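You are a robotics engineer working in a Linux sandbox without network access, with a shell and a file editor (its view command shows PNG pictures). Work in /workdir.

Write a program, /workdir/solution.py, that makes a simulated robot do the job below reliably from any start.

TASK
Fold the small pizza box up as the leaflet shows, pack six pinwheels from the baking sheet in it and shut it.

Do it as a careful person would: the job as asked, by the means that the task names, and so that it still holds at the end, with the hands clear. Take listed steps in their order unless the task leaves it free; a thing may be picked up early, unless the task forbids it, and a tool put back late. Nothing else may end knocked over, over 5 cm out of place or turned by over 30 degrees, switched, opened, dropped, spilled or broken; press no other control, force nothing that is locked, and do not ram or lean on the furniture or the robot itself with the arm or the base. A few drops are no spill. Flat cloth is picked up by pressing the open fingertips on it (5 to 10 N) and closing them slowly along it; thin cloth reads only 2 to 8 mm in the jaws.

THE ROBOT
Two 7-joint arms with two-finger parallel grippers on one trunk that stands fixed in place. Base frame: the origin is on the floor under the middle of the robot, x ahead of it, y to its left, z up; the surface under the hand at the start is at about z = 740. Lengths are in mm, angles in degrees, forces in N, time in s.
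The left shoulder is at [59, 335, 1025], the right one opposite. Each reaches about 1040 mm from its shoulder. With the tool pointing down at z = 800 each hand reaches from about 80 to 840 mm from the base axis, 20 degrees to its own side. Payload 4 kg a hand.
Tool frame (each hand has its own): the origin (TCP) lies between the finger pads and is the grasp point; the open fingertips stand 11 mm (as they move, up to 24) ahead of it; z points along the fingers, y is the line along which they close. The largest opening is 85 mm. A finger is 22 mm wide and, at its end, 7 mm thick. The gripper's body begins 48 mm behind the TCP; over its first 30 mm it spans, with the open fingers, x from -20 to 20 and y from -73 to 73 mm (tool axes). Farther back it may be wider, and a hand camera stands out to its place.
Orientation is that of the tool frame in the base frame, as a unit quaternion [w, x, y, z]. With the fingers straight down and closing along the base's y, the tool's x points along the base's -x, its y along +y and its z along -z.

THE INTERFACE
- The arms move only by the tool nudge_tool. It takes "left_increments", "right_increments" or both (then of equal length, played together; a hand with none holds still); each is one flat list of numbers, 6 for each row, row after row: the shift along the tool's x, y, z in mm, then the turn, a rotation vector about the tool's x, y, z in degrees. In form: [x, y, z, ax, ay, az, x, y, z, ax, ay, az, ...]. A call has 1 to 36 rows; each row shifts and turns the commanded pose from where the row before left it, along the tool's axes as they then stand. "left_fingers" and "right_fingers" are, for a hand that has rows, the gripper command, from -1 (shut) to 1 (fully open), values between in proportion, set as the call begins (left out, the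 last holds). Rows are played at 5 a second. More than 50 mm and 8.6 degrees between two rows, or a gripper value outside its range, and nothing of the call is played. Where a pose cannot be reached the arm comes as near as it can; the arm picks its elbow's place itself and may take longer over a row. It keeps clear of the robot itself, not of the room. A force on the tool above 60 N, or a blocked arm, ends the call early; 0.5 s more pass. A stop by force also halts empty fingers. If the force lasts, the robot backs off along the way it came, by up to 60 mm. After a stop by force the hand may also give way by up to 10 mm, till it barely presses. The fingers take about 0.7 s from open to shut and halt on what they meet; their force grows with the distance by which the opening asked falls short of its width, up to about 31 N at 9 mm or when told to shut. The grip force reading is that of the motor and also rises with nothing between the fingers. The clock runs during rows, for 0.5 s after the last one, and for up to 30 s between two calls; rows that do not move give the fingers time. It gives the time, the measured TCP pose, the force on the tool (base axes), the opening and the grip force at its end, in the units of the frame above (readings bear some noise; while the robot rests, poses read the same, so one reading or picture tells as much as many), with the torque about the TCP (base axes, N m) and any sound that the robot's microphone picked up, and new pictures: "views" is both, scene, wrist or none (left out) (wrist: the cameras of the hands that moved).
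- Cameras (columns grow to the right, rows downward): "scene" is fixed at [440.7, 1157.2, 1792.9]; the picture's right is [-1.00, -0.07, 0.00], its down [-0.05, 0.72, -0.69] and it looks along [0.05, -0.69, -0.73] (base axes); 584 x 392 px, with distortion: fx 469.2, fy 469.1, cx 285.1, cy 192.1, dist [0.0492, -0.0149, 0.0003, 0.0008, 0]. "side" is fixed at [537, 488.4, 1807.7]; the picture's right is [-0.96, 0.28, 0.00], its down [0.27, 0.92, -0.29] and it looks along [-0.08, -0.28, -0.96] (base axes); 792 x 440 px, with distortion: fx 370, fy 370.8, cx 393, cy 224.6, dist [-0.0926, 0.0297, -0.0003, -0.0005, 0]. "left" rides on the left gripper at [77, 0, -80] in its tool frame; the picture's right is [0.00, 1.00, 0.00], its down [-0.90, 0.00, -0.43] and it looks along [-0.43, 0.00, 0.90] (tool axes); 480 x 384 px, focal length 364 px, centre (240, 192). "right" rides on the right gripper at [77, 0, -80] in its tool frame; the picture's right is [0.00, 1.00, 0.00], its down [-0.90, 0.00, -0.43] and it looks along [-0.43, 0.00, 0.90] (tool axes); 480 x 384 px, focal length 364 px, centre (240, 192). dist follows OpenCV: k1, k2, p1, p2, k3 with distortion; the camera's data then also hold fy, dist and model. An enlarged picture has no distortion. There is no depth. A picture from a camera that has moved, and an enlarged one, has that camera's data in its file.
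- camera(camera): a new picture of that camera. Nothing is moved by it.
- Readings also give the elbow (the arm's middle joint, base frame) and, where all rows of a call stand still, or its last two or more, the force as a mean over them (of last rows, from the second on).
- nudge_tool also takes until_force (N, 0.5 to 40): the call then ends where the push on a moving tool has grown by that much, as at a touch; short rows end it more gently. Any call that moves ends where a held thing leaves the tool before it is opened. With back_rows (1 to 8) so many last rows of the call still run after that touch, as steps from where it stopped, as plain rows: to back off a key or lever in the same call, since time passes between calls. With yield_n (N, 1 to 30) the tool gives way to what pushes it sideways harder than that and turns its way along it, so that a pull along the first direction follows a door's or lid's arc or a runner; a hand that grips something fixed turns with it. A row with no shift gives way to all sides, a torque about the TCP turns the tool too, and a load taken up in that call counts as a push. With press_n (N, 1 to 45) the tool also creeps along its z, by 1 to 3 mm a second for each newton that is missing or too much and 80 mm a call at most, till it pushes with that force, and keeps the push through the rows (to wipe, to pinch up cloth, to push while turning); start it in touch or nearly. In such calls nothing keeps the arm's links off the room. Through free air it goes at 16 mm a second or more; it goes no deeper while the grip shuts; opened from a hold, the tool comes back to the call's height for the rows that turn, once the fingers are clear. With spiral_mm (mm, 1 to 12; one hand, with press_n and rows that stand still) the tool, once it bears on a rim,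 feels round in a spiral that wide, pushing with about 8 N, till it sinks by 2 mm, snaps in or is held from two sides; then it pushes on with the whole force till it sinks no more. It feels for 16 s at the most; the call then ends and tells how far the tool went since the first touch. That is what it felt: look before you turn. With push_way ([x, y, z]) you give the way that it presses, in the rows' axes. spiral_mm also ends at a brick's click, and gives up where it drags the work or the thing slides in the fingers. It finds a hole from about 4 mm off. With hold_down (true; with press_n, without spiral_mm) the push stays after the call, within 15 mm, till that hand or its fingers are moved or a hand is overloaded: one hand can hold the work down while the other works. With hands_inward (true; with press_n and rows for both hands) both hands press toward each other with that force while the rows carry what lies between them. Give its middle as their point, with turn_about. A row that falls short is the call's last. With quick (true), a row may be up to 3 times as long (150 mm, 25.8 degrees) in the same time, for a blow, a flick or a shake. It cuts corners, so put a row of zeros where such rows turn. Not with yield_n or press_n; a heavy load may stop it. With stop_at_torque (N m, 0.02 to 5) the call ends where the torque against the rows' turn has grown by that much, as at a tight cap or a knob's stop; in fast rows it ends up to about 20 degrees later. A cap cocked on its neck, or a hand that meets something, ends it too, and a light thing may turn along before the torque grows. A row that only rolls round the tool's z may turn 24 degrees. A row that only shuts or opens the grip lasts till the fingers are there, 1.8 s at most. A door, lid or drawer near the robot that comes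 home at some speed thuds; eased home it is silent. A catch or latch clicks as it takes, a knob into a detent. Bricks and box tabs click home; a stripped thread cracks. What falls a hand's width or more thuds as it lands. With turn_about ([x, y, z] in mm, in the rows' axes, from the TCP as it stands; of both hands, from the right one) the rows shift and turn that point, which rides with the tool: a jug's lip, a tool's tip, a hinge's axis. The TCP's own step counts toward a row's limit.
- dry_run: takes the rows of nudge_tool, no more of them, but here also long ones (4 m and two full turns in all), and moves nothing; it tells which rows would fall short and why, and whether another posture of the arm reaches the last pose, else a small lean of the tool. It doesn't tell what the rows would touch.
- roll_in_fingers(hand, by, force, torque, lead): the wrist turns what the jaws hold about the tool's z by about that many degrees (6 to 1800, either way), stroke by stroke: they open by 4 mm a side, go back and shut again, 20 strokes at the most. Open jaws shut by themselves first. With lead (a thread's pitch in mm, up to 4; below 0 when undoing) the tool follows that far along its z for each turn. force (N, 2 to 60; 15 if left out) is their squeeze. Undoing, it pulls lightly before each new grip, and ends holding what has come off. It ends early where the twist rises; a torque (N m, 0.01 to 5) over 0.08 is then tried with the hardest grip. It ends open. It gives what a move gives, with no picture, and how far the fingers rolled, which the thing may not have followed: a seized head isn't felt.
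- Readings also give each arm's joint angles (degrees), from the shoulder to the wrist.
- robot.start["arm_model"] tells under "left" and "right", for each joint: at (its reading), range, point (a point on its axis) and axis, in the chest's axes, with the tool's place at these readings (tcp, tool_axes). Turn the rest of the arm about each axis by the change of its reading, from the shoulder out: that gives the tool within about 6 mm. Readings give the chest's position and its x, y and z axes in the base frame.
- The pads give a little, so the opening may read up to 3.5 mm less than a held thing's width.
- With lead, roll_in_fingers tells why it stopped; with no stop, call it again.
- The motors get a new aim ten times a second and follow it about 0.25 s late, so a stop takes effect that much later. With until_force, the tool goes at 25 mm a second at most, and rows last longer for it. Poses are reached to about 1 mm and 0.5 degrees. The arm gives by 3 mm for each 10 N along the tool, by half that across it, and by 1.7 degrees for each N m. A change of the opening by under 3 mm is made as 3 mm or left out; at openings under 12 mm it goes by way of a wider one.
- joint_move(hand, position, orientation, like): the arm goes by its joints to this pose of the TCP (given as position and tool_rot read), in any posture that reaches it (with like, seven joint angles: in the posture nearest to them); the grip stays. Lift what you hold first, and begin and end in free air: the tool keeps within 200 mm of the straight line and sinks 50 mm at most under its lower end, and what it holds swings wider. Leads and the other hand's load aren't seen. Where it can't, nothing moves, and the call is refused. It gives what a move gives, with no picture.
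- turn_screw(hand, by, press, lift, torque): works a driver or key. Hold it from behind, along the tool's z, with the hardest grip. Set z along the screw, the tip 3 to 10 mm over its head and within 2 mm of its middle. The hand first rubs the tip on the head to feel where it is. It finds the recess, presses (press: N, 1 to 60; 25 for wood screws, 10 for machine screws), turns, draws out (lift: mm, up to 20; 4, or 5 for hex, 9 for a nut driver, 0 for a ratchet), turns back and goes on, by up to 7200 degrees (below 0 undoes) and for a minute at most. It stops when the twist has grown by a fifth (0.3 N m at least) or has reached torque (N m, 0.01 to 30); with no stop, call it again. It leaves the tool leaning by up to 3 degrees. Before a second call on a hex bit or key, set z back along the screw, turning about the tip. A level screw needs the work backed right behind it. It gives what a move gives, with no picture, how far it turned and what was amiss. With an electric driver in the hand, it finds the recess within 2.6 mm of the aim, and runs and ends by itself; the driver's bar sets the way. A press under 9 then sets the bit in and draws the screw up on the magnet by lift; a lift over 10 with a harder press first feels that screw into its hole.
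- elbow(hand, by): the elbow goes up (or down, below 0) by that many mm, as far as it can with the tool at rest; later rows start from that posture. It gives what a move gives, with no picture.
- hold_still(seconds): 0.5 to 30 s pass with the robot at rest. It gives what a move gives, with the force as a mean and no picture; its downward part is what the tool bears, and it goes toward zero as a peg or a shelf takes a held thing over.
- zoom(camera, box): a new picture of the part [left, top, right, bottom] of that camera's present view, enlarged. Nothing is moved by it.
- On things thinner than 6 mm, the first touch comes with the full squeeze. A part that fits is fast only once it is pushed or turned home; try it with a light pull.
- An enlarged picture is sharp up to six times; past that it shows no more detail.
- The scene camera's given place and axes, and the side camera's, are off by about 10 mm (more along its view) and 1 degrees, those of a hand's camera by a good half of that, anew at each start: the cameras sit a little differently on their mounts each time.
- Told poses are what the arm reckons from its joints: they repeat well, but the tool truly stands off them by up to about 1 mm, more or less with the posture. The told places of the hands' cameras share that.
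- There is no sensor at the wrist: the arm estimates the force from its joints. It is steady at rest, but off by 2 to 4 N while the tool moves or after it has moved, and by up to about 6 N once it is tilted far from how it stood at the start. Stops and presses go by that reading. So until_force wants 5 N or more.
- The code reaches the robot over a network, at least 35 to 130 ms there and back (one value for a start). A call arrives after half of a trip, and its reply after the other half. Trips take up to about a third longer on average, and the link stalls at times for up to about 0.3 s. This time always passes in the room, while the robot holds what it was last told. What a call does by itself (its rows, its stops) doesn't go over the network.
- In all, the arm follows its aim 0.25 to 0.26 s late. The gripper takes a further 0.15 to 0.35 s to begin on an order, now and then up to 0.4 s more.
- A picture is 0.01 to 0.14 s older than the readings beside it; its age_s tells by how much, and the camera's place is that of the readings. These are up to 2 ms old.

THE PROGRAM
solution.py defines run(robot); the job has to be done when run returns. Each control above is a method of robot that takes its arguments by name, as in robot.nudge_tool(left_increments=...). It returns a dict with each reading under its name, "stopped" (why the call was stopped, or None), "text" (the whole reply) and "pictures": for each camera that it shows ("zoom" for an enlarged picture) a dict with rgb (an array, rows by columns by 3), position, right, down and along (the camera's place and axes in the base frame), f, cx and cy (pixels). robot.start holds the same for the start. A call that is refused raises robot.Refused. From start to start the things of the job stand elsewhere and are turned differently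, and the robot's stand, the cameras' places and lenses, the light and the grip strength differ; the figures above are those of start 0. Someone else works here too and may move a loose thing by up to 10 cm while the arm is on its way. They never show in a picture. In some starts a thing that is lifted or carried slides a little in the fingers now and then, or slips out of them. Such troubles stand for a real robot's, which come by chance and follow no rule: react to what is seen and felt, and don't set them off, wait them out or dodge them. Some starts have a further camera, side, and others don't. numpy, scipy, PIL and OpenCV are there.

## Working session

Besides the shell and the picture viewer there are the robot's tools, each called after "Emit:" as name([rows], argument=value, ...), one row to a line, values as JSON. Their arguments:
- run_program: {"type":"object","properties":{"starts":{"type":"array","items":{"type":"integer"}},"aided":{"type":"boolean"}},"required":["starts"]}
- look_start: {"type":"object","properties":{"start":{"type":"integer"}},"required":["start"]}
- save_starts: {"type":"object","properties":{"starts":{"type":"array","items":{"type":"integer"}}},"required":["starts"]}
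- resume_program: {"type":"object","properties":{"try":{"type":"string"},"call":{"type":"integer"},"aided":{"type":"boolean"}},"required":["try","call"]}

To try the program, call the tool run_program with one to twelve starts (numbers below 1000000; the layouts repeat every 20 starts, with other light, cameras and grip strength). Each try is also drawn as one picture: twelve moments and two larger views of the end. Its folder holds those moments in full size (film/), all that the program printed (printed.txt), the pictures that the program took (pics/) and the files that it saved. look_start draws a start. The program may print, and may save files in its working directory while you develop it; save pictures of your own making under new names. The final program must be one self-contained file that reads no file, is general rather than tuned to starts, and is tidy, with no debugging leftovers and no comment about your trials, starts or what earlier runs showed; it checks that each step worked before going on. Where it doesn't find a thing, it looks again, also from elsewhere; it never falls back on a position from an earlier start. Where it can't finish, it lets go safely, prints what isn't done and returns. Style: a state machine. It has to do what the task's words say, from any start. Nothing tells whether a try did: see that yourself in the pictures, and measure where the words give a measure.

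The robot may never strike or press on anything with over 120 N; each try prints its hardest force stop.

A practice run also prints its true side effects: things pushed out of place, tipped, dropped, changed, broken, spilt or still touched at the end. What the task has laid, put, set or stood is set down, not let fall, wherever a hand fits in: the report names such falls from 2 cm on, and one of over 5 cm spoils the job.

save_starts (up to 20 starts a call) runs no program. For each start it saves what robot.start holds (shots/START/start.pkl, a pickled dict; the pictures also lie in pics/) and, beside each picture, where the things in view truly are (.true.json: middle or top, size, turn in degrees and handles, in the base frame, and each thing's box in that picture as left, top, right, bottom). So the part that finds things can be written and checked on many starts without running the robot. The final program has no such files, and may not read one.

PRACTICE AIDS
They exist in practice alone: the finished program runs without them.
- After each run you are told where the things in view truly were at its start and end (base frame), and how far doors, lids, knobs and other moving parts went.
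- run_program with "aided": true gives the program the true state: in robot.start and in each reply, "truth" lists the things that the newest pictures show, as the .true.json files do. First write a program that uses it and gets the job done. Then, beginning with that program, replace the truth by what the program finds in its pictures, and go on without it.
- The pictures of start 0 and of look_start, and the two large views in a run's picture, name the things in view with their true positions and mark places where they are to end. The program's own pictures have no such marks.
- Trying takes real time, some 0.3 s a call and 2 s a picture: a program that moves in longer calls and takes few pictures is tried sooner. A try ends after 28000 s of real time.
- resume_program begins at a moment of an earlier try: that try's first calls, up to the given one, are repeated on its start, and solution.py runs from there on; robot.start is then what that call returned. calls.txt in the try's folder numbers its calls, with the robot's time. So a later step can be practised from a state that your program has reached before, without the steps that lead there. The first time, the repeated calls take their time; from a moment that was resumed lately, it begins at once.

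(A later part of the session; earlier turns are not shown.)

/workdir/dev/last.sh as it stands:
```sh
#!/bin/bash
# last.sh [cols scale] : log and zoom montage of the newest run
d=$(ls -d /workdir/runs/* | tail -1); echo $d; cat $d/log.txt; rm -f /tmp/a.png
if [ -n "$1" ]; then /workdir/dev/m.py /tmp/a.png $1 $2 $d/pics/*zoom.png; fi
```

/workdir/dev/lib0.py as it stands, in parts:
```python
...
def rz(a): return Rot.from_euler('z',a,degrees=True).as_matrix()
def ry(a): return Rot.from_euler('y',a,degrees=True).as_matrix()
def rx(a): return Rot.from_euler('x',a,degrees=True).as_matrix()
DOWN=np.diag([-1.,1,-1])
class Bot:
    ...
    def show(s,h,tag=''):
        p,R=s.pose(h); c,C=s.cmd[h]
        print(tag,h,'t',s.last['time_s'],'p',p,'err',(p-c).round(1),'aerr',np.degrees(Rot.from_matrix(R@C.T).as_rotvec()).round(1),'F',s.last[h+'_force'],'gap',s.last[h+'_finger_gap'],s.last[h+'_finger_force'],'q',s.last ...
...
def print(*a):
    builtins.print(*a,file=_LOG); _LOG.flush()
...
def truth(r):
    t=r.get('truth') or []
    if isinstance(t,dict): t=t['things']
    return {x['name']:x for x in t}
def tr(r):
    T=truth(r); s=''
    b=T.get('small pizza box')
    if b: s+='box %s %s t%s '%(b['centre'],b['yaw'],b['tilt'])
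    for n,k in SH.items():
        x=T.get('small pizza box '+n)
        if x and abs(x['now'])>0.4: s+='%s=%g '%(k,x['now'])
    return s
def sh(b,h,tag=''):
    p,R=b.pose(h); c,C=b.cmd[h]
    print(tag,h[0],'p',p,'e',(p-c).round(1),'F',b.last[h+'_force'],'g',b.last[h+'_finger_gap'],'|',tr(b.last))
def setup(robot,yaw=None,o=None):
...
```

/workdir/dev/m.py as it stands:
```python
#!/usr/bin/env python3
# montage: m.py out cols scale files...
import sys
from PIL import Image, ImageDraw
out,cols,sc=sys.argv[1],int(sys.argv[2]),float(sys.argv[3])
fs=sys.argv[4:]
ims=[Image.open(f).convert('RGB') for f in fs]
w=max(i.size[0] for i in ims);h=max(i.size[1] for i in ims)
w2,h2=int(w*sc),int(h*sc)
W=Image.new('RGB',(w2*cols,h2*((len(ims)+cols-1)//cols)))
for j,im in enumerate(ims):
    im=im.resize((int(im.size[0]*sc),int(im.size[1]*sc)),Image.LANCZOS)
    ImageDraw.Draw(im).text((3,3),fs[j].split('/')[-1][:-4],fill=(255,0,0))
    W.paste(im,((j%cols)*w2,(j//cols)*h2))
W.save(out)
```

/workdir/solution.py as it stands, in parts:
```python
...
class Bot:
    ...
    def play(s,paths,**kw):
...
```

Emit:
run_program(starts=[7], aided=true)

```text
start 7: the program ran to its end; ended at 92 s after 36 calls; force stops 0; side effects: pizzabox is still touched; picture: runs/007_start7/film.png
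truly, at the start (base frame, mm): small pizza box middle [453.0, 176.0, 741.0], turned 0.0 degrees; pinwheel middle [374.0, -187.0, 755.0], turned 144.0 degrees; small pizza box inside top [453.0, 178.0, 743.0], turned 0.0 degrees; pinwheel middle [408.0, -294.0, 755.0], turned 133.0 degrees; pinwheel middle [480.0, -151.0, 755.0], turned -162.0 degrees; pinwheel middle [444.0, -222.0, 755.0], turned -23.0 degrees; pinwheel middle [338.0, -259.0, 755.0], turned -109.0 degrees; pinwheel middle [410.0, -116.0, 755.0], turned -106.0 degrees; small pizza box right front ear middle [574.0, 48.0, 741.0], turned to -0.0 degrees (shut 90.0, open 0.0); small pizza box right side middle [575.0, 176.0, 741.0], turned to 0.0 degrees (shut 90.0, open 0.0); small pizza box front wall middle [453.0, 50.0, 741.0], turned to -0.0 degrees (shut 90.0, open 0.0); small pizza box wall top middle [452.0, 22.0, 741.0], turned to -0.0 degrees (shut 90.0, open 0.0); small pizza box inner wall middle [452.0, -5.0, 741.0], turned to 0.0 degrees (shut 90.0, open 0.0); pizza box leaflet middle [775.0, 113.0, 873.0], turned -94.0 degrees; baking sheet middle [409.0, -205.0, 744.0], turned 153.0 degrees; box of yellow cornmeal middle [835.0, -330.0, 825.0], turned -100.0 degrees
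truly, at the end (base frame, mm): small pizza box middle [458.0, 179.0, 741.0], turned -1.0 degrees; pinwheel middle [374.0, -187.0, 755.0], turned 144.0 degrees; small pizza box inside top [458.0, 180.0, 743.0], turned -1.0 degrees; pinwheel middle [408.0, -294.0, 755.0], turned 133.0 degrees; pinwheel middle [480.0, -151.0, 755.0], turned -162.0 degrees; pinwheel middle [444.0, -222.0, 755.0], turned -23.0 degrees; pinwheel middle [338.0, -259.0, 755.0], turned -109.0 degrees; pinwheel middle [410.0, -116.0, 755.0], turned -106.0 degrees; small pizza box front wall middle [455.0, 52.0, 742.0], turned to 0.0 degrees (shut 90.0, open 0.0); small pizza box left side middle [337.0, 182.0, 742.0], turned to 1.3 degrees (shut 90.0, open 0.0); small pizza box wall top middle [454.0, 24.0, 742.0], turned to -0.0 degrees (shut 90.0, open 0.0); small pizza box left back ear middle [340.0, 307.0, 742.0], turned to 0.0 degrees (shut 90.0, open 0.0); small pizza box inner wall middle [454.0, -3.0, 742.0], turned to -0.0 degrees (shut 90.0, open 0.0); small pizza box right front ear middle [576.0, 48.0, 742.0], turned to 0.0 degrees (shut 90.0, open 0.0); small pizza box left front ear middle [334.0, 54.0, 742.0], turned to 0.0 degrees (shut 90.0, open 0.0); small pizza box right side middle [579.0, 176.0, 742.0], turned to 0.0 degrees (shut 90.0, open 0.0)
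truly, parts that move: small pizza box right front ear turns from 90 (shut) to 0 (open) degrees: -0 at the start, -0 to -0 on the way, 0 at the end; small pizza box right side turns from 90 (shut) to 0 (open) degrees: 0 at the start, 0 to 0 on the way, 0 at the end; small pizza box front wall turns from 90 (shut) to 0 (open) degrees: -0 at the start, -0 to -0 on the way, 0 at the end; small pizza box wall top turns from 90 (shut) to 0 (open) degrees: -0 at the start, -0 to -0 on the way, -0 at the end; small pizza box inner wall turns from 90 (shut) to 0 (open) degrees: 0 at the start, 0 to 0 on the way, -0 at the end; small pizza box left side turns from 90 (shut) to 0 (open) degrees: 0 at the start, 0 to 1.9 on the way, 1.3 at the end; small pizza box left back ear turns from 90 (shut) to 0 (open) degrees: 0 at the start, 0 to 0 on the way, 0 at the end; small pizza box left front ear turns from 90 (shut) to 0 (open) degrees: -0 at the start, -0 to -0 on the way, 0 at the end
```

```bash
/workdir/dev/last.sh 3 0.9
```

```text
/workdir/runs/007_start7
STOP stopped in row 9 (right hand): the force on the tool changed by as much as was asked; the commanded pose now lies on the row's line, as far along as the tool got
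down r p [453.7 105.  766.3] e [-0.1  0.4  8.8] F [-5.4, -3.9, 18.1] g 0.0 | box [454.0, 177.0, 741.0] 0.0 t0 
in -145.0 l p [297.3 215.5 765. ] e [ 0.3 -0.5  0.5] F [-0.5, 1.2, 0.3] g 0.0 | box [454.0, 177.0, 741.0] 0.0 t0 
in -144.0 l p [297.7 215.9 764.2] e [-0.3 -0.1 -0.3] F [0.1, 0.2, 0.5] g 0.0 | box [454.0, 177.0, 741.0] 0.0 t0 
in -143.0 l p [298.2 216.1 764.4] e [-0.8  0.1 -0.1] F [-1.8, 0.6, 0.8] g 0.0 | box [454.0, 177.0, 741.0] 0.0 t0 
in -142.0 l p [298.8 216.2 764.5] e [-1.2  0.2  0. ] F [-2.9, 1.0, 0.5] g 0.0 | box [455.0, 177.0, 741.0] 0.0 t0 
in -141.0 l p [299.2 216.1 764.5] e [-1.8  0.1  0. ] F [-3.8, 2.0, 0.8] g 0.0 | box [455.0, 178.0, 741.0] -1.0 t0 
in -140.0 l p [300.3 216.5 764.4] e [-1.7  0.5 -0.1] F [-4.7, 1.6, 0.0] g 0.0 | box [456.0, 178.0, 741.0] -1.0 t0 
in -139.0 l p [300.9 216.9 764.5] e [-2.1  0.9  0. ] F [-5.7, 1.7, 0.7] g 0.0 | box [456.0, 178.0, 741.0] -1.0 t0 
in -138.0 l p [301.7 216.1 764.2] e [-2.3  0.1 -0.3] F [-6.5, 2.3, 1.2] g 0.0 | box [457.0, 178.0, 741.0] -1.0 t0 
arc 4 l p [302.3 216.4 766.7] e [-1.9  0.4 -0.7] F [-3.0, 1.1, -0.9] g 0.0 | box [457.0, 178.0, 741.0] -1.0 t0 LS=1.9 
arc 10 l p [304.9 215.6 771.9] e [ 0.1 -0.4  0.2] F [-0.7, 1.0, -1.4] g 0.0 | box [458.0, 178.0, 741.0] -1.0 t0 LS=1.3 
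arc 20 l p [307.3 215.1 778.6] e [ 0.4 -0.9  0. ] F [-0.6, 1.8, -0.7] g 0.0 | box [458.0, 178.0, 741.0] -1.0 t0 LS=1.3 
arc 30 l p [309.7 216.  781.7] e [-0.4  0.  -0.1] F [-1.4, 0.9, -1.8] g 0.0 | box [458.0, 178.0, 741.0] -1.0 t0 LS=1.3 
arc 45 l p [317.2 216.1 781.9] e [0.4 0.1 0.2] F [-2.0, 0.2, 0.0] g 0.0 | box [458.0, 178.0, 741.0] -1.0 t0 LS=1.3 
arc 60 l p [325.3 215.9 781.8] e [-0.1 -0.1  0.3] F [-2.2, 0.4, 0.2] g 0.0 | box [458.0, 178.0, 741.0] -1.0 t0 LS=1.3 
push -110 l p [332.3 216.  789. ] e [0.3 0.  0. ] F [-1.1, 0.9, -0.5] g 0.0 | box [458.0, 178.0, 741.0] -1.0 t0 LS=1.3 
   back box [458.0, 178.0, 741.0] -1.0 t0 LS=1.3 
push -96 l p [345.9 215.6 789.7] e [-0.1 -0.4  0.7] F [-2.6, -0.2, -1.7] g 0.0 | box [458.0, 178.0, 741.0] -1.0 t0 LS=1.3 
   back box [458.0, 178.0, 741.0] -1.0 t0 LS=1.3 
push -88 l p [354.1 215.8 788.7] e [ 0.1 -0.2 -0.3] F [-1.4, 0.6, -0.7] g 0.0 | box [458.0, 178.0, 741.0] -1.0 t0 LS=1.3 
   back box [458.0, 178.0, 741.0] -1.0 t0 LS=1.3 
push -80 l p [362.1 215.9 788.8] e [ 0.1 -0.1 -0.2] F [-0.3, -0.5, -0.8] g 0.0 | box [458.0, 178.0, 741.0] -1.0 t0 LS=1.3 
   back box [458.0, 178.0, 741.0] -1.0 t0 LS=1.3 
push -72 l p [370.7 216.1 789.5] e [0.7 0.1 0.5] F [-1.1, 0.7, -2.2] g 0.0 | box [458.0, 178.0, 741.0] -1.0 t0 LS=1.3 
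   back box [458.0, 178.0, 741.0] -1.0 t0 LS=1.3 
10 s box [458.0, 178.0, 741.0] -1.0 t0 LS=1.3 
30 s box [458.0, 179.0, 741.0] -1.0 t0 LS=1.3 
 r p [456.6 106.2 766.3] e [2.8 1.6 8.8] F [-1.6, -0.5, 15.7] g 0.0 | box [458.0, 179.0, 741.0] -1.0 t0 LS=1.3 
```

View /tmp/a.png

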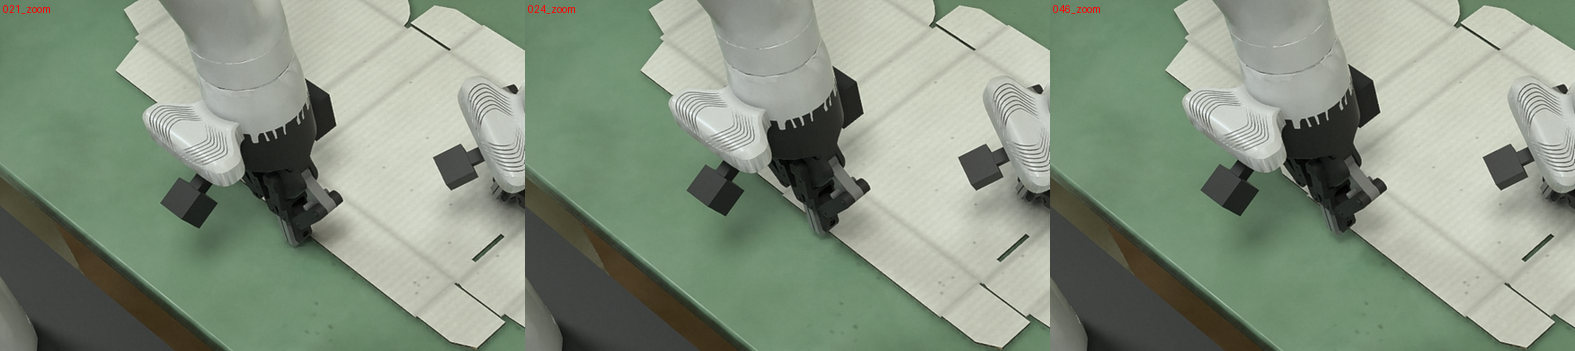

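```bash
cd /workdir; cat dev/lib0.py > solution.py; cat >> solution.py <<'E'
def run(robot):
    b,RB,W0,tip=setup(robot)
    RR=RB@rx(30)@rz(-60)@DOWN
    tip('right',W0(10,-70,150),RR,right_fingers=-1)
    tip('right',W0(10,-70,15))
    tip('right',W0(10,-70,-10),step=2,until_force=8,views='both')
    b.go('right',b.cmd['right'][0]-[0,0,12]); sh(b,'right','down')
    def W(u,v,z):
        B=truth(b.last)['small pizza box']
        return np.array(B['centre'][:2]+[740.])+rz(B['yaw'])@np.array([u,v,z])
    def trial(name,R,f,corner):
        corner=np.array(corner,float)
        def go(P,**kw): return b.go('left',P-R@corner,R,**kw)
        b.go('left',b.cmd['left'][0]+[0,0,30])
        go(W(-152,40,40),left_fingers=f); go(W(-152,40,10))
        go(W(-152,40,-5),step=1.5,until_force=6)
        c=b.cmd['left'][0]+R@corner; zt=c[2]-740
        P=W(-136,40,zt+.3)
        go(P,step=1.5,until_force=5); c=b.cmd['left'][0]+R@corner
        print(name,'ztouch %.1f'%zt,'utouch %.1f'%(c[0]-W(0,40,0)[0]),b.last['left_force'])
        c=c+[4,0,0]; go(c); sh(b,'left','  pushed')
        for dz in (3,7,13):
            go(c+[50-math.sqrt(2500-dz*dz)+dz*.15,0,dz],step=2); sh(b,'left','  up%d'%dz)
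        go(c+[-15,0,13]); print('  back',tr(b.last))
        robot.zoom(camera='scene',box=[60,80,260,220])
        a=truth(b.last)['small pizza box left side']['now']
        if a>.5:
            go(c+[-15,0,40]); go(W(-140,40,40)); go(W(-140,40,0),step=4,until_force=6)
    trial('narrow 5',RB@ry(-5)@DOWN,-1,[-11,0,24])
    trial('outer 0',RB@rz(90)@DOWN,-1,[0,-6.5,24])
    trial('outer 6',RB@ry(-6)@rz(90)@DOWN,-1,[0,-6.5,24])
    trial('inner 8',RB@ry(-8)@rz(90)@DOWN,1,[0,42.5,11])
    trial('inner 18',RB@ry(-18)@rz(90)@DOWN,1,[0,42.5,11])
E
```

```text
(no output)
```

Emit:
run_program(starts=[7], aided=true)

```text
start 7: the program ran to its end; ended at 77 s after 59 calls; force stops 0; side effects: pizzabox is still touched; picture: runs/008_start7/film.png
truly, at the start (base frame, mm): small pizza box middle [453.0, 176.0, 741.0], turned 0.0 degrees; pinwheel middle [374.0, -187.0, 755.0], turned 144.0 degrees; small pizza box inside top [453.0, 178.0, 743.0], turned 0.0 degrees; pinwheel middle [408.0, -294.0, 755.0], turned 133.0 degrees; pinwheel middle [480.0, -151.0, 755.0], turned -162.0 degrees; pinwheel middle [444.0, -222.0, 755.0], turned -23.0 degrees; pinwheel middle [338.0, -259.0, 755.0], turned -109.0 degrees; pinwheel middle [410.0, -116.0, 755.0], turned -106.0 degrees; small pizza box right front ear middle [574.0, 48.0, 741.0], turned to -0.0 degrees (shut 90.0, open 0.0); small pizza box right side middle [575.0, 176.0, 741.0], turned to 0.0 degrees (shut 90.0, open 0.0); small pizza box front wall middle [453.0, 50.0, 741.0], turned to -0.0 degrees (shut 90.0, open 0.0); small pizza box wall top middle [452.0, 22.0, 741.0], turned to -0.0 degrees (shut 90.0, open 0.0); small pizza box inner wall middle [452.0, -5.0, 741.0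], turned to 0.0 degrees (shut 90.0, open 0.0); pizza box leaflet middle [775.0, 113.0, 873.0], turned -94.0 degrees; baking sheet middle [409.0, -205.0, 744.0], turned 153.0 degrees; box of yellow cornmeal middle [835.0, -330.0, 825.0], turned -100.0 degrees
truly, at the end (base frame, mm): small pizza box middle [485.0, 177.0, 742.0], turned -2.0 degrees; pinwheel middle [374.0, -187.0, 755.0], turned 144.0 degrees; small pizza box inside top [485.0, 179.0, 743.0], turned -2.0 degrees; pinwheel middle [408.0, -294.0, 755.0], turned 133.0 degrees; pinwheel middle [480.0, -151.0, 755.0], turned -162.0 degrees; pinwheel middle [444.0, -222.0, 755.0], turned -23.0 degrees; pinwheel middle [338.0, -259.0, 755.0], turned -109.0 degrees; pinwheel middle [410.0, -116.0, 755.0], turned -106.0 degrees; small pizza box front wall middle [481.0, 51.0, 742.0], turned to 0.0 degrees (shut 90.0, open 0.0); small pizza box left side middle [364.0, 180.0, 742.0], turned to 0.0 degrees (shut 90.0, open 0.0); small pizza box wall top middle [480.0, 23.0, 742.0], turned to 0.0 degrees (shut 90.0, open 0.0); small pizza box left back ear middle [368.0, 306.0, 742.0], turned to 0.0 degrees (shut 90.0, open 0.0); small pizza box inner wall middle [480.0, -5.0, 742.0], turned to -0.0 degrees (shut 90.0, open 0.0); small pizza box left front ear middle [360.0, 53.0, 742.0], turned to 0.0 degrees (shut 90.0, open 0.0); small pizza box right front ear middle [602.0, 46.0, 742.0], turned to 0.0 degrees (shut 90.0, open 0.0); small pizza box back wall middle [489.0, 303.0, 741.0], turned to -0.0 degrees (shut 90.0, open 0.0)
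truly, parts that move: small pizza box right front ear turns from 90 (shut) to 0 (open) degrees: -0 at the start, -0 to -0 on the way, 0 at the end; small pizza box right side turns from 90 (shut) to 0 (open) degrees: 0 at the start, 0 to 0 on the way, 0 at the end; small pizza box front wall turns from 90 (shut) to 0 (open) degrees: -0 at the start, -0 to -0 on the way, 0 at the end; small pizza box wall top turns from 90 (shut) to 0 (open) degrees: -0 at the start, -0 to -0 on the way, 0 at the end; small pizza box inner wall turns from 90 (shut) to 0 (open) degrees: 0 at the start, 0 to 0 on the way, -0 at the end; small pizza box left front ear turns from 90 (shut) to 0 (open) degrees: -0 at the start, -0 to -0 on the way, 0 at the end; small pizza box left side turns from 90 (shut) to 0 (open) degrees: 0 at the start, 0 to 0.1 on the way, 0 at the end; small pizza box back wall turns from 90 (shut) to 0 (open) degrees: -0 at the start, -0 to -0 on the way, -0 at the end
```

```bash
/workdir/dev/last.sh 3 0.7 | grep -v 'changed by as'
```

```text
/workdir/runs/008_start7
down r p [462.5  94.5 768.2] e [ 0.1  0.1 11.1] F [-6.3, -3.6, 20.3] g 0.0 | box [454.0, 177.0, 741.0] 0.0 t0 
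narrow 5 ztouch 1.8 utouch -146.5 [-0.7, 1.2, -0.8]
  pushed l p [303.4 216.6 765. ] e [-0.7 -0.3  0.1] F [-0.8, 1.2, -0.6] g 0.0 | box [461.0, 176.0, 741.0] -2.0 t0 
  up3 l p [304.4 216.5 767.8] e [-0.2 -0.4 -0.1] F [-1.2, 0.7, -2.4] g 0.0 | box [461.0, 176.0, 742.0] -2.0 t0 
  up7 l p [305.5 216.3 772.2] e [-0.1 -0.6  0.3] F [-0.1, -0.5, -2.7] g 0.0 | box [461.0, 176.0, 742.0] -2.0 t0 
  up13 l p [307.6 216.  777.4] e [-0.2 -0.9 -0.5] F [-0.8, 0.8, -2.1] g 0.0 | box [461.0, 176.0, 742.0] -2.0 t0 
  back box [461.0, 176.0, 741.0] -2.0 t0 
outer 0 ztouch 0.1 utouch -144.9 [-3.8, 0.1, -0.7]
  pushed l p [324.5 221.4 764.2] e [ 0.5  0.7 -0.2] F [-4.0, -0.3, -0.8] g 0.0 | box [475.0, 176.0, 742.0] -2.0 t0 
  up3 l p [325.  221.8 767.2] e [ 0.5  1.1 -0.2] F [-1.9, -0.8, -1.7] g 0.0 | box [475.0, 176.0, 742.0] -2.0 t0 
  up7 l p [326.1 221.6 771.1] e [ 0.6  0.9 -0.3] F [-1.1, 0.2, -1.6] g 0.0 | box [475.0, 176.0, 742.0] -2.0 t0 
  up13 l p [327.8 221.8 776.8] e [ 0.2  1.1 -0.6] F [-1.7, -0.8, -1.5] g 0.0 | box [475.0, 176.0, 742.0] -2.0 t0 
  back box [475.0, 176.0, 741.0] -2.0 t0 
outer 6 ztouch 1.2 utouch -144.0 [-1.1, 0.8, -0.7]
  pushed l p [328.4 222.3 765.6] e [-3.   0.  -0.2] F [-4.9, 0.8, 2.0] g 0.0 | box [479.0, 176.0, 742.0] -2.0 t0 
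  up3 l p [331.  222.8 767.3] e [-0.9  0.5 -1.5] F [-1.5, 0.5, -3.5] g 0.0 | box [479.0, 176.0, 742.0] -2.0 t0 
  up7 l p [332.9 222.3 772. ] e [-0.   0.  -0.8] F [-1.2, 0.2, -2.4] g 0.0 | box [479.0, 176.0, 742.0] -2.0 t0 
  up13 l p [334.5 222.6 777.1] e [-0.6  0.3 -1.7] F [-1.1, 0.4, -2.6] g 0.0 | box [479.0, 176.0, 742.0] -2.0 t0 
  back box [479.0, 176.0, 742.0] -2.0 t0 
inner 8 ztouch 0.4 utouch -147.8 [0.4, -0.8, 1.7]
  pushed l p [375.5 221.5 757.4] e [-1.7  0.2  0.8] F [-2.1, 1.4, 7.0] g 85.7 | box [479.0, 177.0, 742.0] -2.0 t0 
  up3 l p [378.9 222.  760.2] e [1.2 0.7 0.6] F [-1.4, -1.0, -1.0] g 85.3 | box [481.0, 176.0, 741.0] -2.0 t0 
  up7 l p [379.2 221.  764.1] e [ 0.5 -0.3  0.5] F [-0.7, -0.7, -2.9] g 85.3 | box [481.0, 176.0, 741.0] -2.0 t0 
  up13 l p [381.2 221.5 770.1] e [0.3 0.2 0.5] F [-1.0, -2.0, -2.7] g 85.3 | box [481.0, 176.0, 741.0] -2.0 t0 
  back box [481.0, 176.0, 742.0] -2.0 t0 
inner 18 ztouch 1.1 utouch -146.4 [-0.2, -0.4, -0.6]
  pushed l p [378.2 221.5 764.6] e [-0.8 -0.3 -0.8] F [-3.5, -0.9, 0.5] g 85.3 | box [484.0, 177.0, 741.0] -2.0 t0 
  up3 l p [379.3 221.8 767.3] e [-0.2  0.  -1.1] F [-1.1, -1.6, -1.0] g 85.3 | box [485.0, 177.0, 742.0] -2.0 t0 
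  up7 l p [380.3 221.3 771.6] e [-0.2 -0.5 -0.8] F [0.5, -0.7, -2.1] g 85.3 | box [485.0, 177.0, 742.0] -2.0 t0 
  up13 l p [382.4 221.8 778. ] e [-0.3  0.  -0.4] F [0.4, -0.7, -1.1] g 85.3 | box [485.0, 177.0, 742.0] -2.0 t0 
  back box [485.0, 177.0, 742.0] -2.0 t0 
```

View /tmp/a.png

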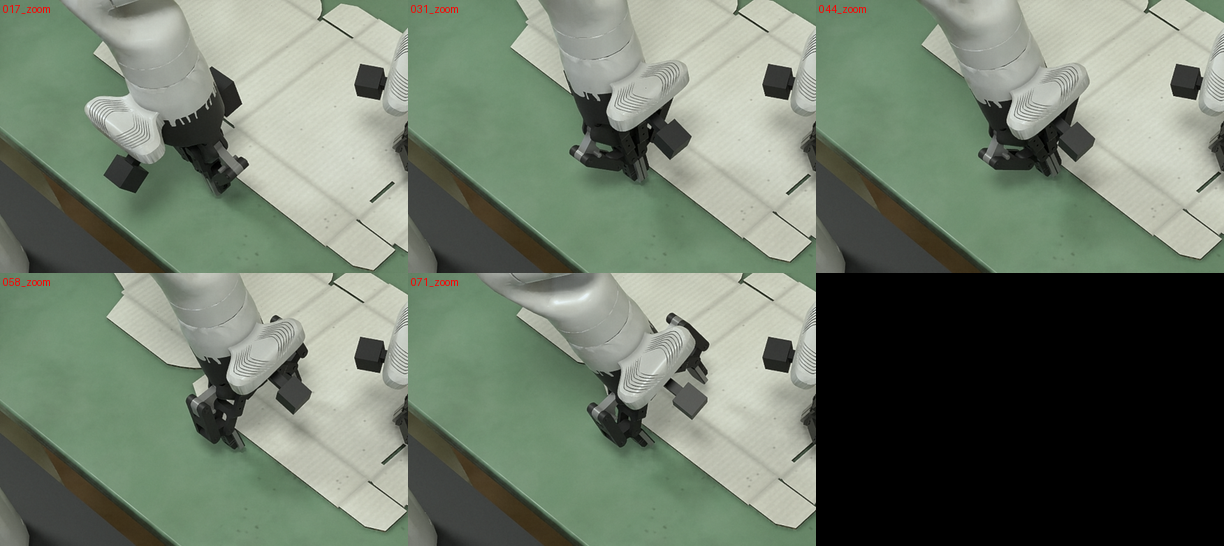

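```bash
cd /workdir; python3 - <<'E'
s=open('solution.py').read()
s=s.replace("b.go('right',b.cmd['right'][0]-[0,0,12]); sh(b,'right','down')","b.play({'right':[b.cmd['right']]*12},press_n=30,hold_down=True,push_way=[float(x) for x in RR.T@[0,0,-1]]); sh(b,'right','down'); print(b.last['text'].split('\\n')[-1])")
s=s.replace("sh(b,'left','  pushed')","sh(b,'left','  pushed'); sh(b,'right','  ')").replace("for dz in (3,7,13)","for dz in (4,13)")
s=s.replace("        robot.zoom(camera='scene',box=[60,80,260,220])\n","")
open('solution.py','w').write(s)
E
```

```text
(no output)
```

Emit:
run_program(starts=[7], aided=true)

```text
start 7: the program ran to its end; ended at 79 s after 52 calls; force stops 0; side effects: pizzabox is still touched; picture: runs/009_start7/film.png
truly, at the start (base frame, mm): small pizza box middle [453.0, 176.0, 741.0], turned 0.0 degrees; pinwheel middle [374.0, -187.0, 755.0], turned 144.0 degrees; small pizza box inside top [453.0, 178.0, 743.0], turned 0.0 degrees; pinwheel middle [408.0, -294.0, 755.0], turned 133.0 degrees; pinwheel middle [480.0, -151.0, 755.0], turned -162.0 degrees; pinwheel middle [444.0, -222.0, 755.0], turned -23.0 degrees; pinwheel middle [338.0, -259.0, 755.0], turned -109.0 degrees; pinwheel middle [410.0, -116.0, 755.0], turned -106.0 degrees; small pizza box right front ear middle [574.0, 48.0, 741.0], turned to -0.0 degrees (shut 90.0, open 0.0); small pizza box right side middle [575.0, 176.0, 741.0], turned to 0.0 degrees (shut 90.0, open 0.0); small pizza box front wall middle [453.0, 50.0, 741.0], turned to -0.0 degrees (shut 90.0, open 0.0); small pizza box wall top middle [452.0, 22.0, 741.0], turned to -0.0 degrees (shut 90.0, open 0.0); small pizza box inner wall middle [452.0, -5.0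, 741.0], turned to 0.0 degrees (shut 90.0, open 0.0); pizza box leaflet middle [775.0, 113.0, 873.0], turned -94.0 degrees; baking sheet middle [409.0, -205.0, 744.0], turned 153.0 degrees; box of yellow cornmeal middle [835.0, -330.0, 825.0], turned -100.0 degrees
truly, at the end (base frame, mm): small pizza box middle [455.0, 178.0, 741.0], turned 0.0 degrees; pinwheel middle [374.0, -187.0, 755.0], turned 144.0 degrees; small pizza box inside top [455.0, 180.0, 743.0], turned 0.0 degrees; pinwheel middle [408.0, -294.0, 755.0], turned 133.0 degrees; pinwheel middle [480.0, -151.0, 755.0], turned -162.0 degrees; pinwheel middle [444.0, -222.0, 755.0], turned -23.0 degrees; pinwheel middle [338.0, -259.0, 755.0], turned -109.0 degrees; pinwheel middle [410.0, -116.0, 755.0], turned -106.0 degrees; small pizza box front wall middle [454.0, 52.0, 742.0], turned to 0.0 degrees (shut 90.0, open 0.0); small pizza box left side middle [333.0, 179.0, 741.0], turned to 0.0 degrees (shut 90.0, open 0.0); small pizza box wall top middle [454.0, 24.0, 742.0], turned to -0.0 degrees (shut 90.0, open 0.0); small pizza box left back ear middle [334.0, 304.0, 742.0], turned to 0.0 degrees (shut 90.0, open 0.0); small pizza box inner wall middle [454.0, -3.0, 742.0], turned to -0.0 degrees (shut 90.0, open 0.0); small pizza box right front ear middle [575.0, 50.0, 742.0], turned to 0.0 degrees (shut 90.0, open 0.0); small pizza box left front ear middle [333.0, 51.0, 742.0], turned to 0.0 degrees (shut 90.0, open 0.0); small pizza box right side middle [576.0, 178.0, 741.0], turned to 0.0 degrees (shut 90.0, open 0.0)
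truly, parts that move: small pizza box right front ear turns from 90 (shut) to 0 (open) degrees: -0 at the start, -0 to -0 on the way, 0 at the end; small pizza box right side turns from 90 (shut) to 0 (open) degrees: 0 at the start, 0 to 0 on the way, 0 at the end; small pizza box front wall turns from 90 (shut) to 0 (open) degrees: -0 at the start, -0 to -0 on the way, 0 at the end; small pizza box wall top turns from 90 (shut) to 0 (open) degrees: -0 at the start, -0 to -0 on the way, -0 at the end; small pizza box inner wall turns from 90 (shut) to 0 (open) degrees: 0 at the start, 0 to 0 on the way, -0 at the end; small pizza box left front ear turns from 90 (shut) to 0 (open) degrees: -0 at the start, -0 to -0 on the way, 0 at the end; small pizza box left side turns from 90 (shut) to 0 (open) degrees: 0 at the start, 0 to 1.1 on the way, 0 at the end; small pizza box back wall turns from 90 (shut) to 0 (open) degrees: -0 at the start, -0 to -0 on the way, 0 at the end
```

```bash
/workdir/dev/last.sh | grep -v 'changed by as'
```

```text
/workdir/runs/009_start7
down r p [462.2  94.2 768. ] e [-0.2 -0.2 -1.1] F [-8.6, -5.5, 29.3] g 0.0 | box [454.0, 177.0, 741.0] 0.0 t0 
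chest axes: [[1.0, 0.0, 0.0006], [0.0, 1.0, 0.0003], [-0.0006, -0.0003, 1.0]]
narrow 5 ztouch 1.7 utouch -148.8 [0.2, 0.5, -0.5]
  pushed l p [295.7 216.5 765.2] e [-0.5  0.4  0.2] F [-3.2, -0.4, -0.2] g 0.0 | box [454.0, 177.0, 741.0] 0.0 t0 
   r p [462.4  94.5 768. ] e [ 0.   0.1 -1.1] F [-8.2, -5.2, 28.8] g 0.0 | box [454.0, 177.0, 741.0] 0.0 t0 
  up4 l p [297.6 216.5 768.4] e [ 0.6  0.4 -0.6] F [-1.7, 0.4, -2.2] g 0.0 | box [454.0, 177.0, 741.0] 0.0 t0 LS=1.1 
  up13 l p [300.1 217.  777.5] e [ 0.2  0.9 -0.5] F [-1.8, 1.8, -1.7] g 0.0 | box [454.0, 177.0, 741.0] 0.0 t0 LS=1.1 
  back box [454.0, 177.0, 741.0] 0.0 t0 LS=1.1 
outer 0 ztouch 0.1 utouch -149.3 [-0.5, -0.5, 0.6]
  pushed l p [301.6 217.1 764.1] e [-0.6  0.2 -0.1] F [-2.5, 0.5, 0.9] g 0.0 | box [454.0, 177.0, 741.0] 0.0 t0 
   r p [462.9  95.1 768. ] e [ 0.5  0.7 -1.1] F [-7.9, -4.4, 28.7] g 0.0 | box [454.0, 177.0, 741.0] 0.0 t0 
  up4 l p [302.7 216.9 768.2] e [-0.3  0.   0. ] F [-1.2, 0.2, -1.2] g 0.0 | box [454.0, 177.0, 741.0] 0.0 t0 
  up13 l p [305.9 216.4 776.4] e [ 0.  -0.5 -0.8] F [0.0, 0.1, -2.0] g 0.0 | box [454.0, 177.0, 741.0] 0.0 t0 
  back box [454.0, 178.0, 741.0] 0.0 t0 
outer 6 ztouch 1.3 utouch -142.3 [0.2, -1.5, 0.2]
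  pushed l p [305.7 218.3 766.5] e [-1.   0.1  0.4] F [-5.5, 0.1, 5.7] g 0.0 | box [454.0, 178.0, 741.0] 0.0 t0 
   r p [463.   95.4 768. ] e [ 0.6  1.  -1.1] F [-7.8, -4.6, 30.1] g 0.0 | box [454.0, 178.0, 741.0] 0.0 t0 
  up4 l p [307.1 218.6 768.5] e [-0.4  0.4 -1.6] F [-1.8, -1.4, -0.9] g 0.0 | box [454.0, 178.0, 741.0] 0.0 t0 
  up13 l p [310.  218.2 777.7] e [-0.4  0.  -1.4] F [-0.7, 0.5, -2.3] g 0.0 | box [454.0, 178.0, 741.0] 0.0 t0 
  back box [454.0, 178.0, 741.0] 0.0 t0 
inner 8 ztouch 0.7 utouch -150.7 [-0.7, -0.5, -0.8]
  pushed l p [348.3 217.9 757.6] e [ 0.4 -0.1  0.1] F [-1.5, -1.5, -0.8] g 85.3 | box [454.0, 178.0, 741.0] 0.0 t0 
   r p [463.3  95.5 767.9] e [ 0.9  1.1 -1.2] F [-7.8, -4.4, 30.1] g 0.0 | box [454.0, 178.0, 741.0] 0.0 t0 
  up4 l p [348.9 217.2 761. ] e [ 0.2 -0.8 -0.5] F [-1.3, 0.6, -2.0] g 85.3 | box [454.0, 178.0, 741.0] 0.0 t0 
  up13 l p [351.5 218.2 770.2] e [-0.1  0.2 -0.3] F [-1.4, 1.1, -2.2] g 85.3 | box [454.0, 178.0, 741.0] 0.0 t0 
  back box [454.0, 178.0, 741.0] 0.0 t0 
inner 18 ztouch -5.0 utouch -136.0 [0.4, -0.8, -1.8]
  pushed l p [360.3 216.7 778.7] e [ 0.3 -1.3 19.8] F [-0.9, -0.6, -2.0] g 85.3 | box [455.0, 178.0, 741.0] 0.0 t0 
   r p [463.5  95.7 767.9] e [ 1.1  1.3 -1.2] F [-7.5, -3.9, 29.7] g 0.0 | box [455.0, 178.0, 741.0] 0.0 t0 
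  up4 l p [361.6 216.7 783.2] e [ 0.8 -1.3 20.3] F [0.3, -0.6, -1.6] g 85.3 | box [455.0, 178.0, 741.0] 0.0 t0 
  up13 l p [365. 217. 792.] e [ 1.3 -1.  20.1] F [-0.7, -0.8, -1.9] g 85.3 | box [455.0, 178.0, 741.0] 0.0 t0 
  back box [455.0, 178.0, 741.0] 0.0 t0 
```

```bash
cd /workdir; cat dev/lib0.py > solution.py; cat >> solution.py <<'E'
def run(robot):
    b,RB,W0,tip=setup(robot)
    RR=RB@rx(30)@rz(-60)@DOWN
    tip('right',W0(20,-70,150),RR,right_fingers=-1)
    tip('right',W0(20,-70,15))
    tip('right',W0(20,-70,-10),step=2,until_force=8,views='both')
    b.play({'right':[b.cmd['right']]*12},press_n=40,hold_down=True,push_way=[float(x) for x in RR.T@[0,0,-1]])
    def W(u,v,z):
        B=truth(b.last)['small pizza box']
        return np.array(B['centre'][:2]+[740.])+rz(B['yaw'])@np.array([u,v,z])
    def trial(name,R,f,corner,dz0,push):
        corner=np.array(corner,float)
        def go(P,**kw): return b.go('left',P-R@corner,R,**kw)
        b.go('left',b.cmd['left'][0]+[0,0,30])
        go(W(-152,40,40),left_fingers=f); go(W(-152,40,8))
        go(W(-152,40,-5),step=1.5,until_force=6)
        c=b.cmd['left'][0]+R@corner; zt=c[2]-740
        print(name,'ztouch %.1f'%zt)
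        c=W(-146+push,40,zt+dz0); go(c,step=2); sh(b,'left','  pushed')
        for dz in (2,4,7,13):
            go(c+[50-math.sqrt(2500-dz*dz)+dz*.15,0,dz],step=2); sh(b,'left','  up%d'%dz)
        go(c+[-20,0,13]); print('  back',tr(b.last))
        a=truth(b.last)['small pizza box left side']['now']
        if a>.5:
            go(c+[-20,0,40]); go(W(-135,40,40)); go(W(-135,40,0),step=4,until_force=8)
    trial('narrow 0',RB@DOWN,-1,[-11,0,24],0,6)
    trial('outer 0',RB@rz(90)@DOWN,-1,[0,-6.5,24],0,6)
    trial('inner 6',RB@ry(-6)@rz(90)@DOWN,1,[0,42.5,11],0,6)
    trial('inner 15',RB@ry(-15)@rz(90)@DOWN,1,[0,42.5,11],-.5,6)
E
```

```text
(no output)
```

Emit:
run_program(starts=[7], aided=true)

```text
start 7: the program ran to its end; ended at 71 s after 47 calls; force stops 0; side effects: pizzabox is still touched; picture: runs/010_start7/film.png
truly, at the start (base frame, mm): small pizza box middle [453.0, 176.0, 741.0], turned 0.0 degrees; pinwheel middle [374.0, -187.0, 755.0], turned 144.0 degrees; small pizza box inside top [453.0, 178.0, 743.0], turned 0.0 degrees; pinwheel middle [408.0, -294.0, 755.0], turned 133.0 degrees; pinwheel middle [480.0, -151.0, 755.0], turned -162.0 degrees; pinwheel middle [444.0, -222.0, 755.0], turned -23.0 degrees; pinwheel middle [338.0, -259.0, 755.0], turned -109.0 degrees; pinwheel middle [410.0, -116.0, 755.0], turned -106.0 degrees; small pizza box right front ear middle [574.0, 48.0, 741.0], turned to -0.0 degrees (shut 90.0, open 0.0); small pizza box right side middle [575.0, 176.0, 741.0], turned to 0.0 degrees (shut 90.0, open 0.0); small pizza box front wall middle [453.0, 50.0, 741.0], turned to -0.0 degrees (shut 90.0, open 0.0); small pizza box wall top middle [452.0, 22.0, 741.0], turned to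 -0.0 degrees (shut 90.0, open 0.0); small pizza box inner wall middle [452.0, -5.0, 741.0], turned to 0.0 degrees (shut 90.0, open 0.0); pizza box leaflet middle [775.0, 113.0, 873.0], turned -94.0 degrees; baking sheet middle [409.0, -205.0, 744.0], turned 153.0 degrees; box of yellow cornmeal middle [835.0, -330.0, 825.0], turned -100.0 degrees
truly, at the end (base frame, mm): small pizza box middle [460.0, 181.0, 741.0], turned -2.0 degrees; pinwheel middle [374.0, -187.0, 755.0], turned 144.0 degrees; small pizza box inside top [460.0, 183.0, 743.0], turned -2.0 degrees; pinwheel middle [408.0, -294.0, 755.0], turned 133.0 degrees; pinwheel middle [480.0, -151.0, 755.0], turned -162.0 degrees; pinwheel middle [444.0, -222.0, 755.0], turned -23.0 degrees; pinwheel middle [338.0, -259.0, 755.0], turned -109.0 degrees; pinwheel middle [410.0, -116.0, 755.0], turned -106.0 degrees; small pizza box front wall middle [455.0, 55.0, 742.0], turned to 0.0 degrees (shut 90.0, open 0.0); small pizza box left side middle [339.0, 185.0, 741.0], turned to 0.0 degrees (shut 90.0, open 0.0); small pizza box wall top middle [454.0, 27.0, 742.0], turned to -0.0 degrees (shut 90.0, open 0.0); small pizza box left back ear middle [343.0, 311.0, 742.0], turned to 0.0 degrees (shut 90.0, open 0.0); small pizza box inner wall middle [453.0, 0.0, 742.0], turned to -0.0 degrees (shut 90.0, open 0.0); small pizza box right front ear middle [576.0, 49.0, 742.0], turned to 0.0 degrees (shut 90.0, open 0.0); small pizza box right side middle [581.0, 177.0, 742.0], turned to 0.0 degrees (shut 90.0, open 0.0); small pizza box left front ear middle [334.0, 58.0, 742.0], turned to 0.0 degrees (shut 90.0, open 0.0)
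truly, parts that move: small pizza box right front ear turns from 90 (shut) to 0 (open) degrees: -0 at the start, -0 to -0 on the way, 0 at the end; small pizza box right side turns from 90 (shut) to 0 (open) degrees: 0 at the start, 0 to 0 on the way, 0 at the end; small pizza box front wall turns from 90 (shut) to 0 (open) degrees: -0 at the start, -0 to -0 on the way, 0 at the end; small pizza box wall top turns from 90 (shut) to 0 (open) degrees: -0 at the start, -0 to -0 on the way, -0 at the end; small pizza box inner wall turns from 90 (shut) to 0 (open) degrees: 0 at the start, 0 to 0 on the way, -0 at the end; small pizza box left front ear turns from 90 (shut) to 0 (open) degrees: -0 at the start, -0 to -0 on the way, 0 at the end; small pizza box left side turns from 90 (shut) to 0 (open) degrees: 0 at the start, 0 to 6.6 on the way, 0 at the end; small pizza box back wall turns from 90 (shut) to 0 (open) degrees: -0 at the start, -0 to -0 on the way, 0 at the end
```

```bash
/workdir/dev/last.sh | grep -v 'changed by as'
```

```text
/workdir/runs/010_start7
narrow 0 ztouch 0.0
  pushed l p [299.9 218.  764. ] e [-3.1  1.   0. ] F [-8.4, 1.9, 1.0] g 0.0 | box [455.0, 178.0, 741.0] -1.0 t0 
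  up2 l p [300.6 218.3 764.8] e [-2.7  1.3 -1.2] F [-8.0, 2.8, -0.3] g 0.0 | box [456.0, 178.0, 741.0] -1.0 t0 
  up4 l p [301.  218.1 766.6] e [-2.8  1.1 -1.4] F [-7.0, 2.4, -1.9] g 0.0 | box [456.0, 178.0, 741.0] -1.0 t0 LS=2.1 
  up7 l p [305.5 216.3 770.9] e [ 1.  -0.7 -0.1] F [-1.9, 0.3, -1.8] g 0.0 | box [457.0, 179.0, 741.0] -1.0 t0 LS=1.2 
  up13 l p [307.5 216.8 777.7] e [ 0.8 -0.2  0.7] F [-0.8, 1.0, -0.8] g 0.0 | box [457.0, 179.0, 741.0] -1.0 t0 LS=1.2 
  back box [457.0, 179.0, 741.0] -1.0 t0 LS=1.2 
outer 0 ztouch 0.0
  pushed l p [307.5 221.4 764.1] e [-3.7 -0.   0.1] F [-6.6, -1.0, 1.9] g 0.0 | box [457.0, 179.0, 741.0] -1.0 t0 
  up2 l p [308.1 221.9 765. ] e [-3.5  0.5 -1. ] F [-4.8, -0.5, -2.1] g 0.0 | box [458.0, 180.0, 741.0] -1.0 t0 LS=1.3 
  up4 l p [308.3 221.8 766.5] e [-3.7  0.4 -1.5] F [-5.1, 0.4, -2.4] g 0.0 | box [458.0, 180.0, 741.0] -1.0 t0 LS=2.9 
  up7 l p [312.1 221.3 770.6] e [-0.7 -0.1 -0.4] F [-1.5, -0.5, -2.2] g 0.0 | box [458.0, 180.0, 741.0] -1.0 t0 LS=0.5 
  up13 l p [314.2 221.4 777. ] e [-0.7 -0.   0. ] F [-1.1, 0.7, -0.9] g 0.0 | box [458.0, 180.0, 741.0] -1.0 t0 LS=0.5 
  back box [458.0, 180.0, 741.0] -1.0 t0 LS=0.5 
inner 6 ztouch -0.1
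  pushed l p [356.2 222.8 755.2] e [-3.6  0.4 -0.1] F [-8.0, -1.5, -0.2] g 85.3 | box [459.0, 180.0, 741.0] -2.0 t0 LS=0.5 
  up2 l p [356.5 223.2 755.5] e [-3.7  0.8 -1.8] F [-6.6, -0.5, -2.6] g 85.3 | box [459.0, 180.0, 741.0] -2.0 t0 LS=0.7 
  up4 l p [357.  223.2 757.5] e [-3.6  0.8 -1.8] F [-7.4, 1.1, -3.3] g 85.3 | box [459.0, 180.0, 741.0] -2.0 t0 LS=3 
  up7 l p [357.5 223.4 760.6] e [-3.9  1.  -1.7] F [-5.8, 1.1, -5.4] g 85.3 | box [459.0, 180.0, 741.0] -2.0 t0 LS=6.6 
  up13 l p [363.5 222.2 768.4] e [-0.  -0.2  0.1] F [-0.9, -1.1, -2.1] g 85.3 | box [460.0, 181.0, 741.0] -2.0 t0 
  back box [460.0, 181.0, 741.0] -2.0 t0 
inner 15 ztouch -5.0
  pushed l p [360.2 225.3 786.6] e [ 0.5 -0.6 30.5] F [-1.7, 0.3, -1.9] g 85.3 | box [460.0, 181.0, 741.0] -2.0 t0 
  up2 l p [360.6 224.2 788.6] e [ 0.6 -1.7 30.5] F [-1.2, 0.9, -2.5] g 85.3 | box [460.0, 181.0, 741.0] -2.0 t0 
  up4 l p [360.7 224.7 790.4] e [ 0.3 -1.2 30.3] F [-0.8, 0.7, -2.2] g 85.3 | box [460.0, 181.0, 741.0] -2.0 t0 
  up7 l p [361.9 224.5 794. ] e [ 0.7 -1.4 30.9] F [-0.3, 0.1, -1.5] g 85.3 | box [460.0, 181.0, 741.0] -2.0 t0 
  up13 l p [364.6 224.6 800.1] e [ 1.2 -1.3 31. ] F [0.1, 0.4, -2.7] g 85.3 | box [460.0, 181.0, 741.0] -2.0 t0 
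  back box [460.0, 181.0, 741.0] -2.0 t0 
```

```bash
cd /workdir; cat dev/lib0.py > solution.py; cat >> solution.py <<'E'
def run(robot):
    b,RB,W0,tip=setup(robot)
    RR=RB@ry(-15)@rx(30)@rz(-20)@DOWN
    V=-20
    tip('right',W0(-50,V,150),RR,right_fingers=-1); b.show('right')
    tip('right',W0(-50,V,15))
    tip('right',W0(-50,V,-10),step=2,until_force=8,views='both')
    b.play({'right':[b.cmd['right']]*12},press_n=40,hold_down=True,push_way=[float(x) for x in RR.T@[0,0,-1]])
    def W(u,v,z):
        B=truth(b.last)['small pizza box']
        return np.array(B['centre'][:2]+[740.])+rz(B['yaw'])@np.array([u,v,z])
    R=RB@ry(6)@rz(-90)@DOWN; corner=np.array([0,42.5,11.])
    def go(P,**kw): return b.go('left',P-R@corner,R,**kw)
    go(W(152,V,120)); b.show('left'); go(W(152,V,8))
    go(W(152,V,-5),step=1.5,until_force=6)
    c=b.cmd['left'][0]+R@corner; zt=c[2]-740
    print('ztouch %.1f'%zt)
    o=W(0,0,0)
    c=W(146-10,V,zt-.5); go(c,step=2); sh(b,'left','  pushed')
    for dz in (3,5,7,10,13,17,21,25,30):
        go(c+[-(50-math.sqrt(2500-dz*dz)+dz*.1),0,dz],step=2); sh(b,'left','  up%d'%dz)
    robot.zoom(camera='scene',box=[160,80,360,220])
    sh(b,'right')
    if truth(b.last)['small pizza box right side']['now']<15: return
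    for u in [110,96,88,80,72]:
        go(o+[u,V,30],step=4); sh(b,'left','push %d'%u)
        go(o+[135,V,30],step=10); print('   back',tr(b.last))
    b.last=robot.hold_still(seconds=10); print('10 s',tr(b.last))
    b.last=robot.hold_still(seconds=30); print('30 s',tr(b.last))
    robot.zoom(camera='scene',box=[160,80,360,220])
E
```

```text
(no output)
```

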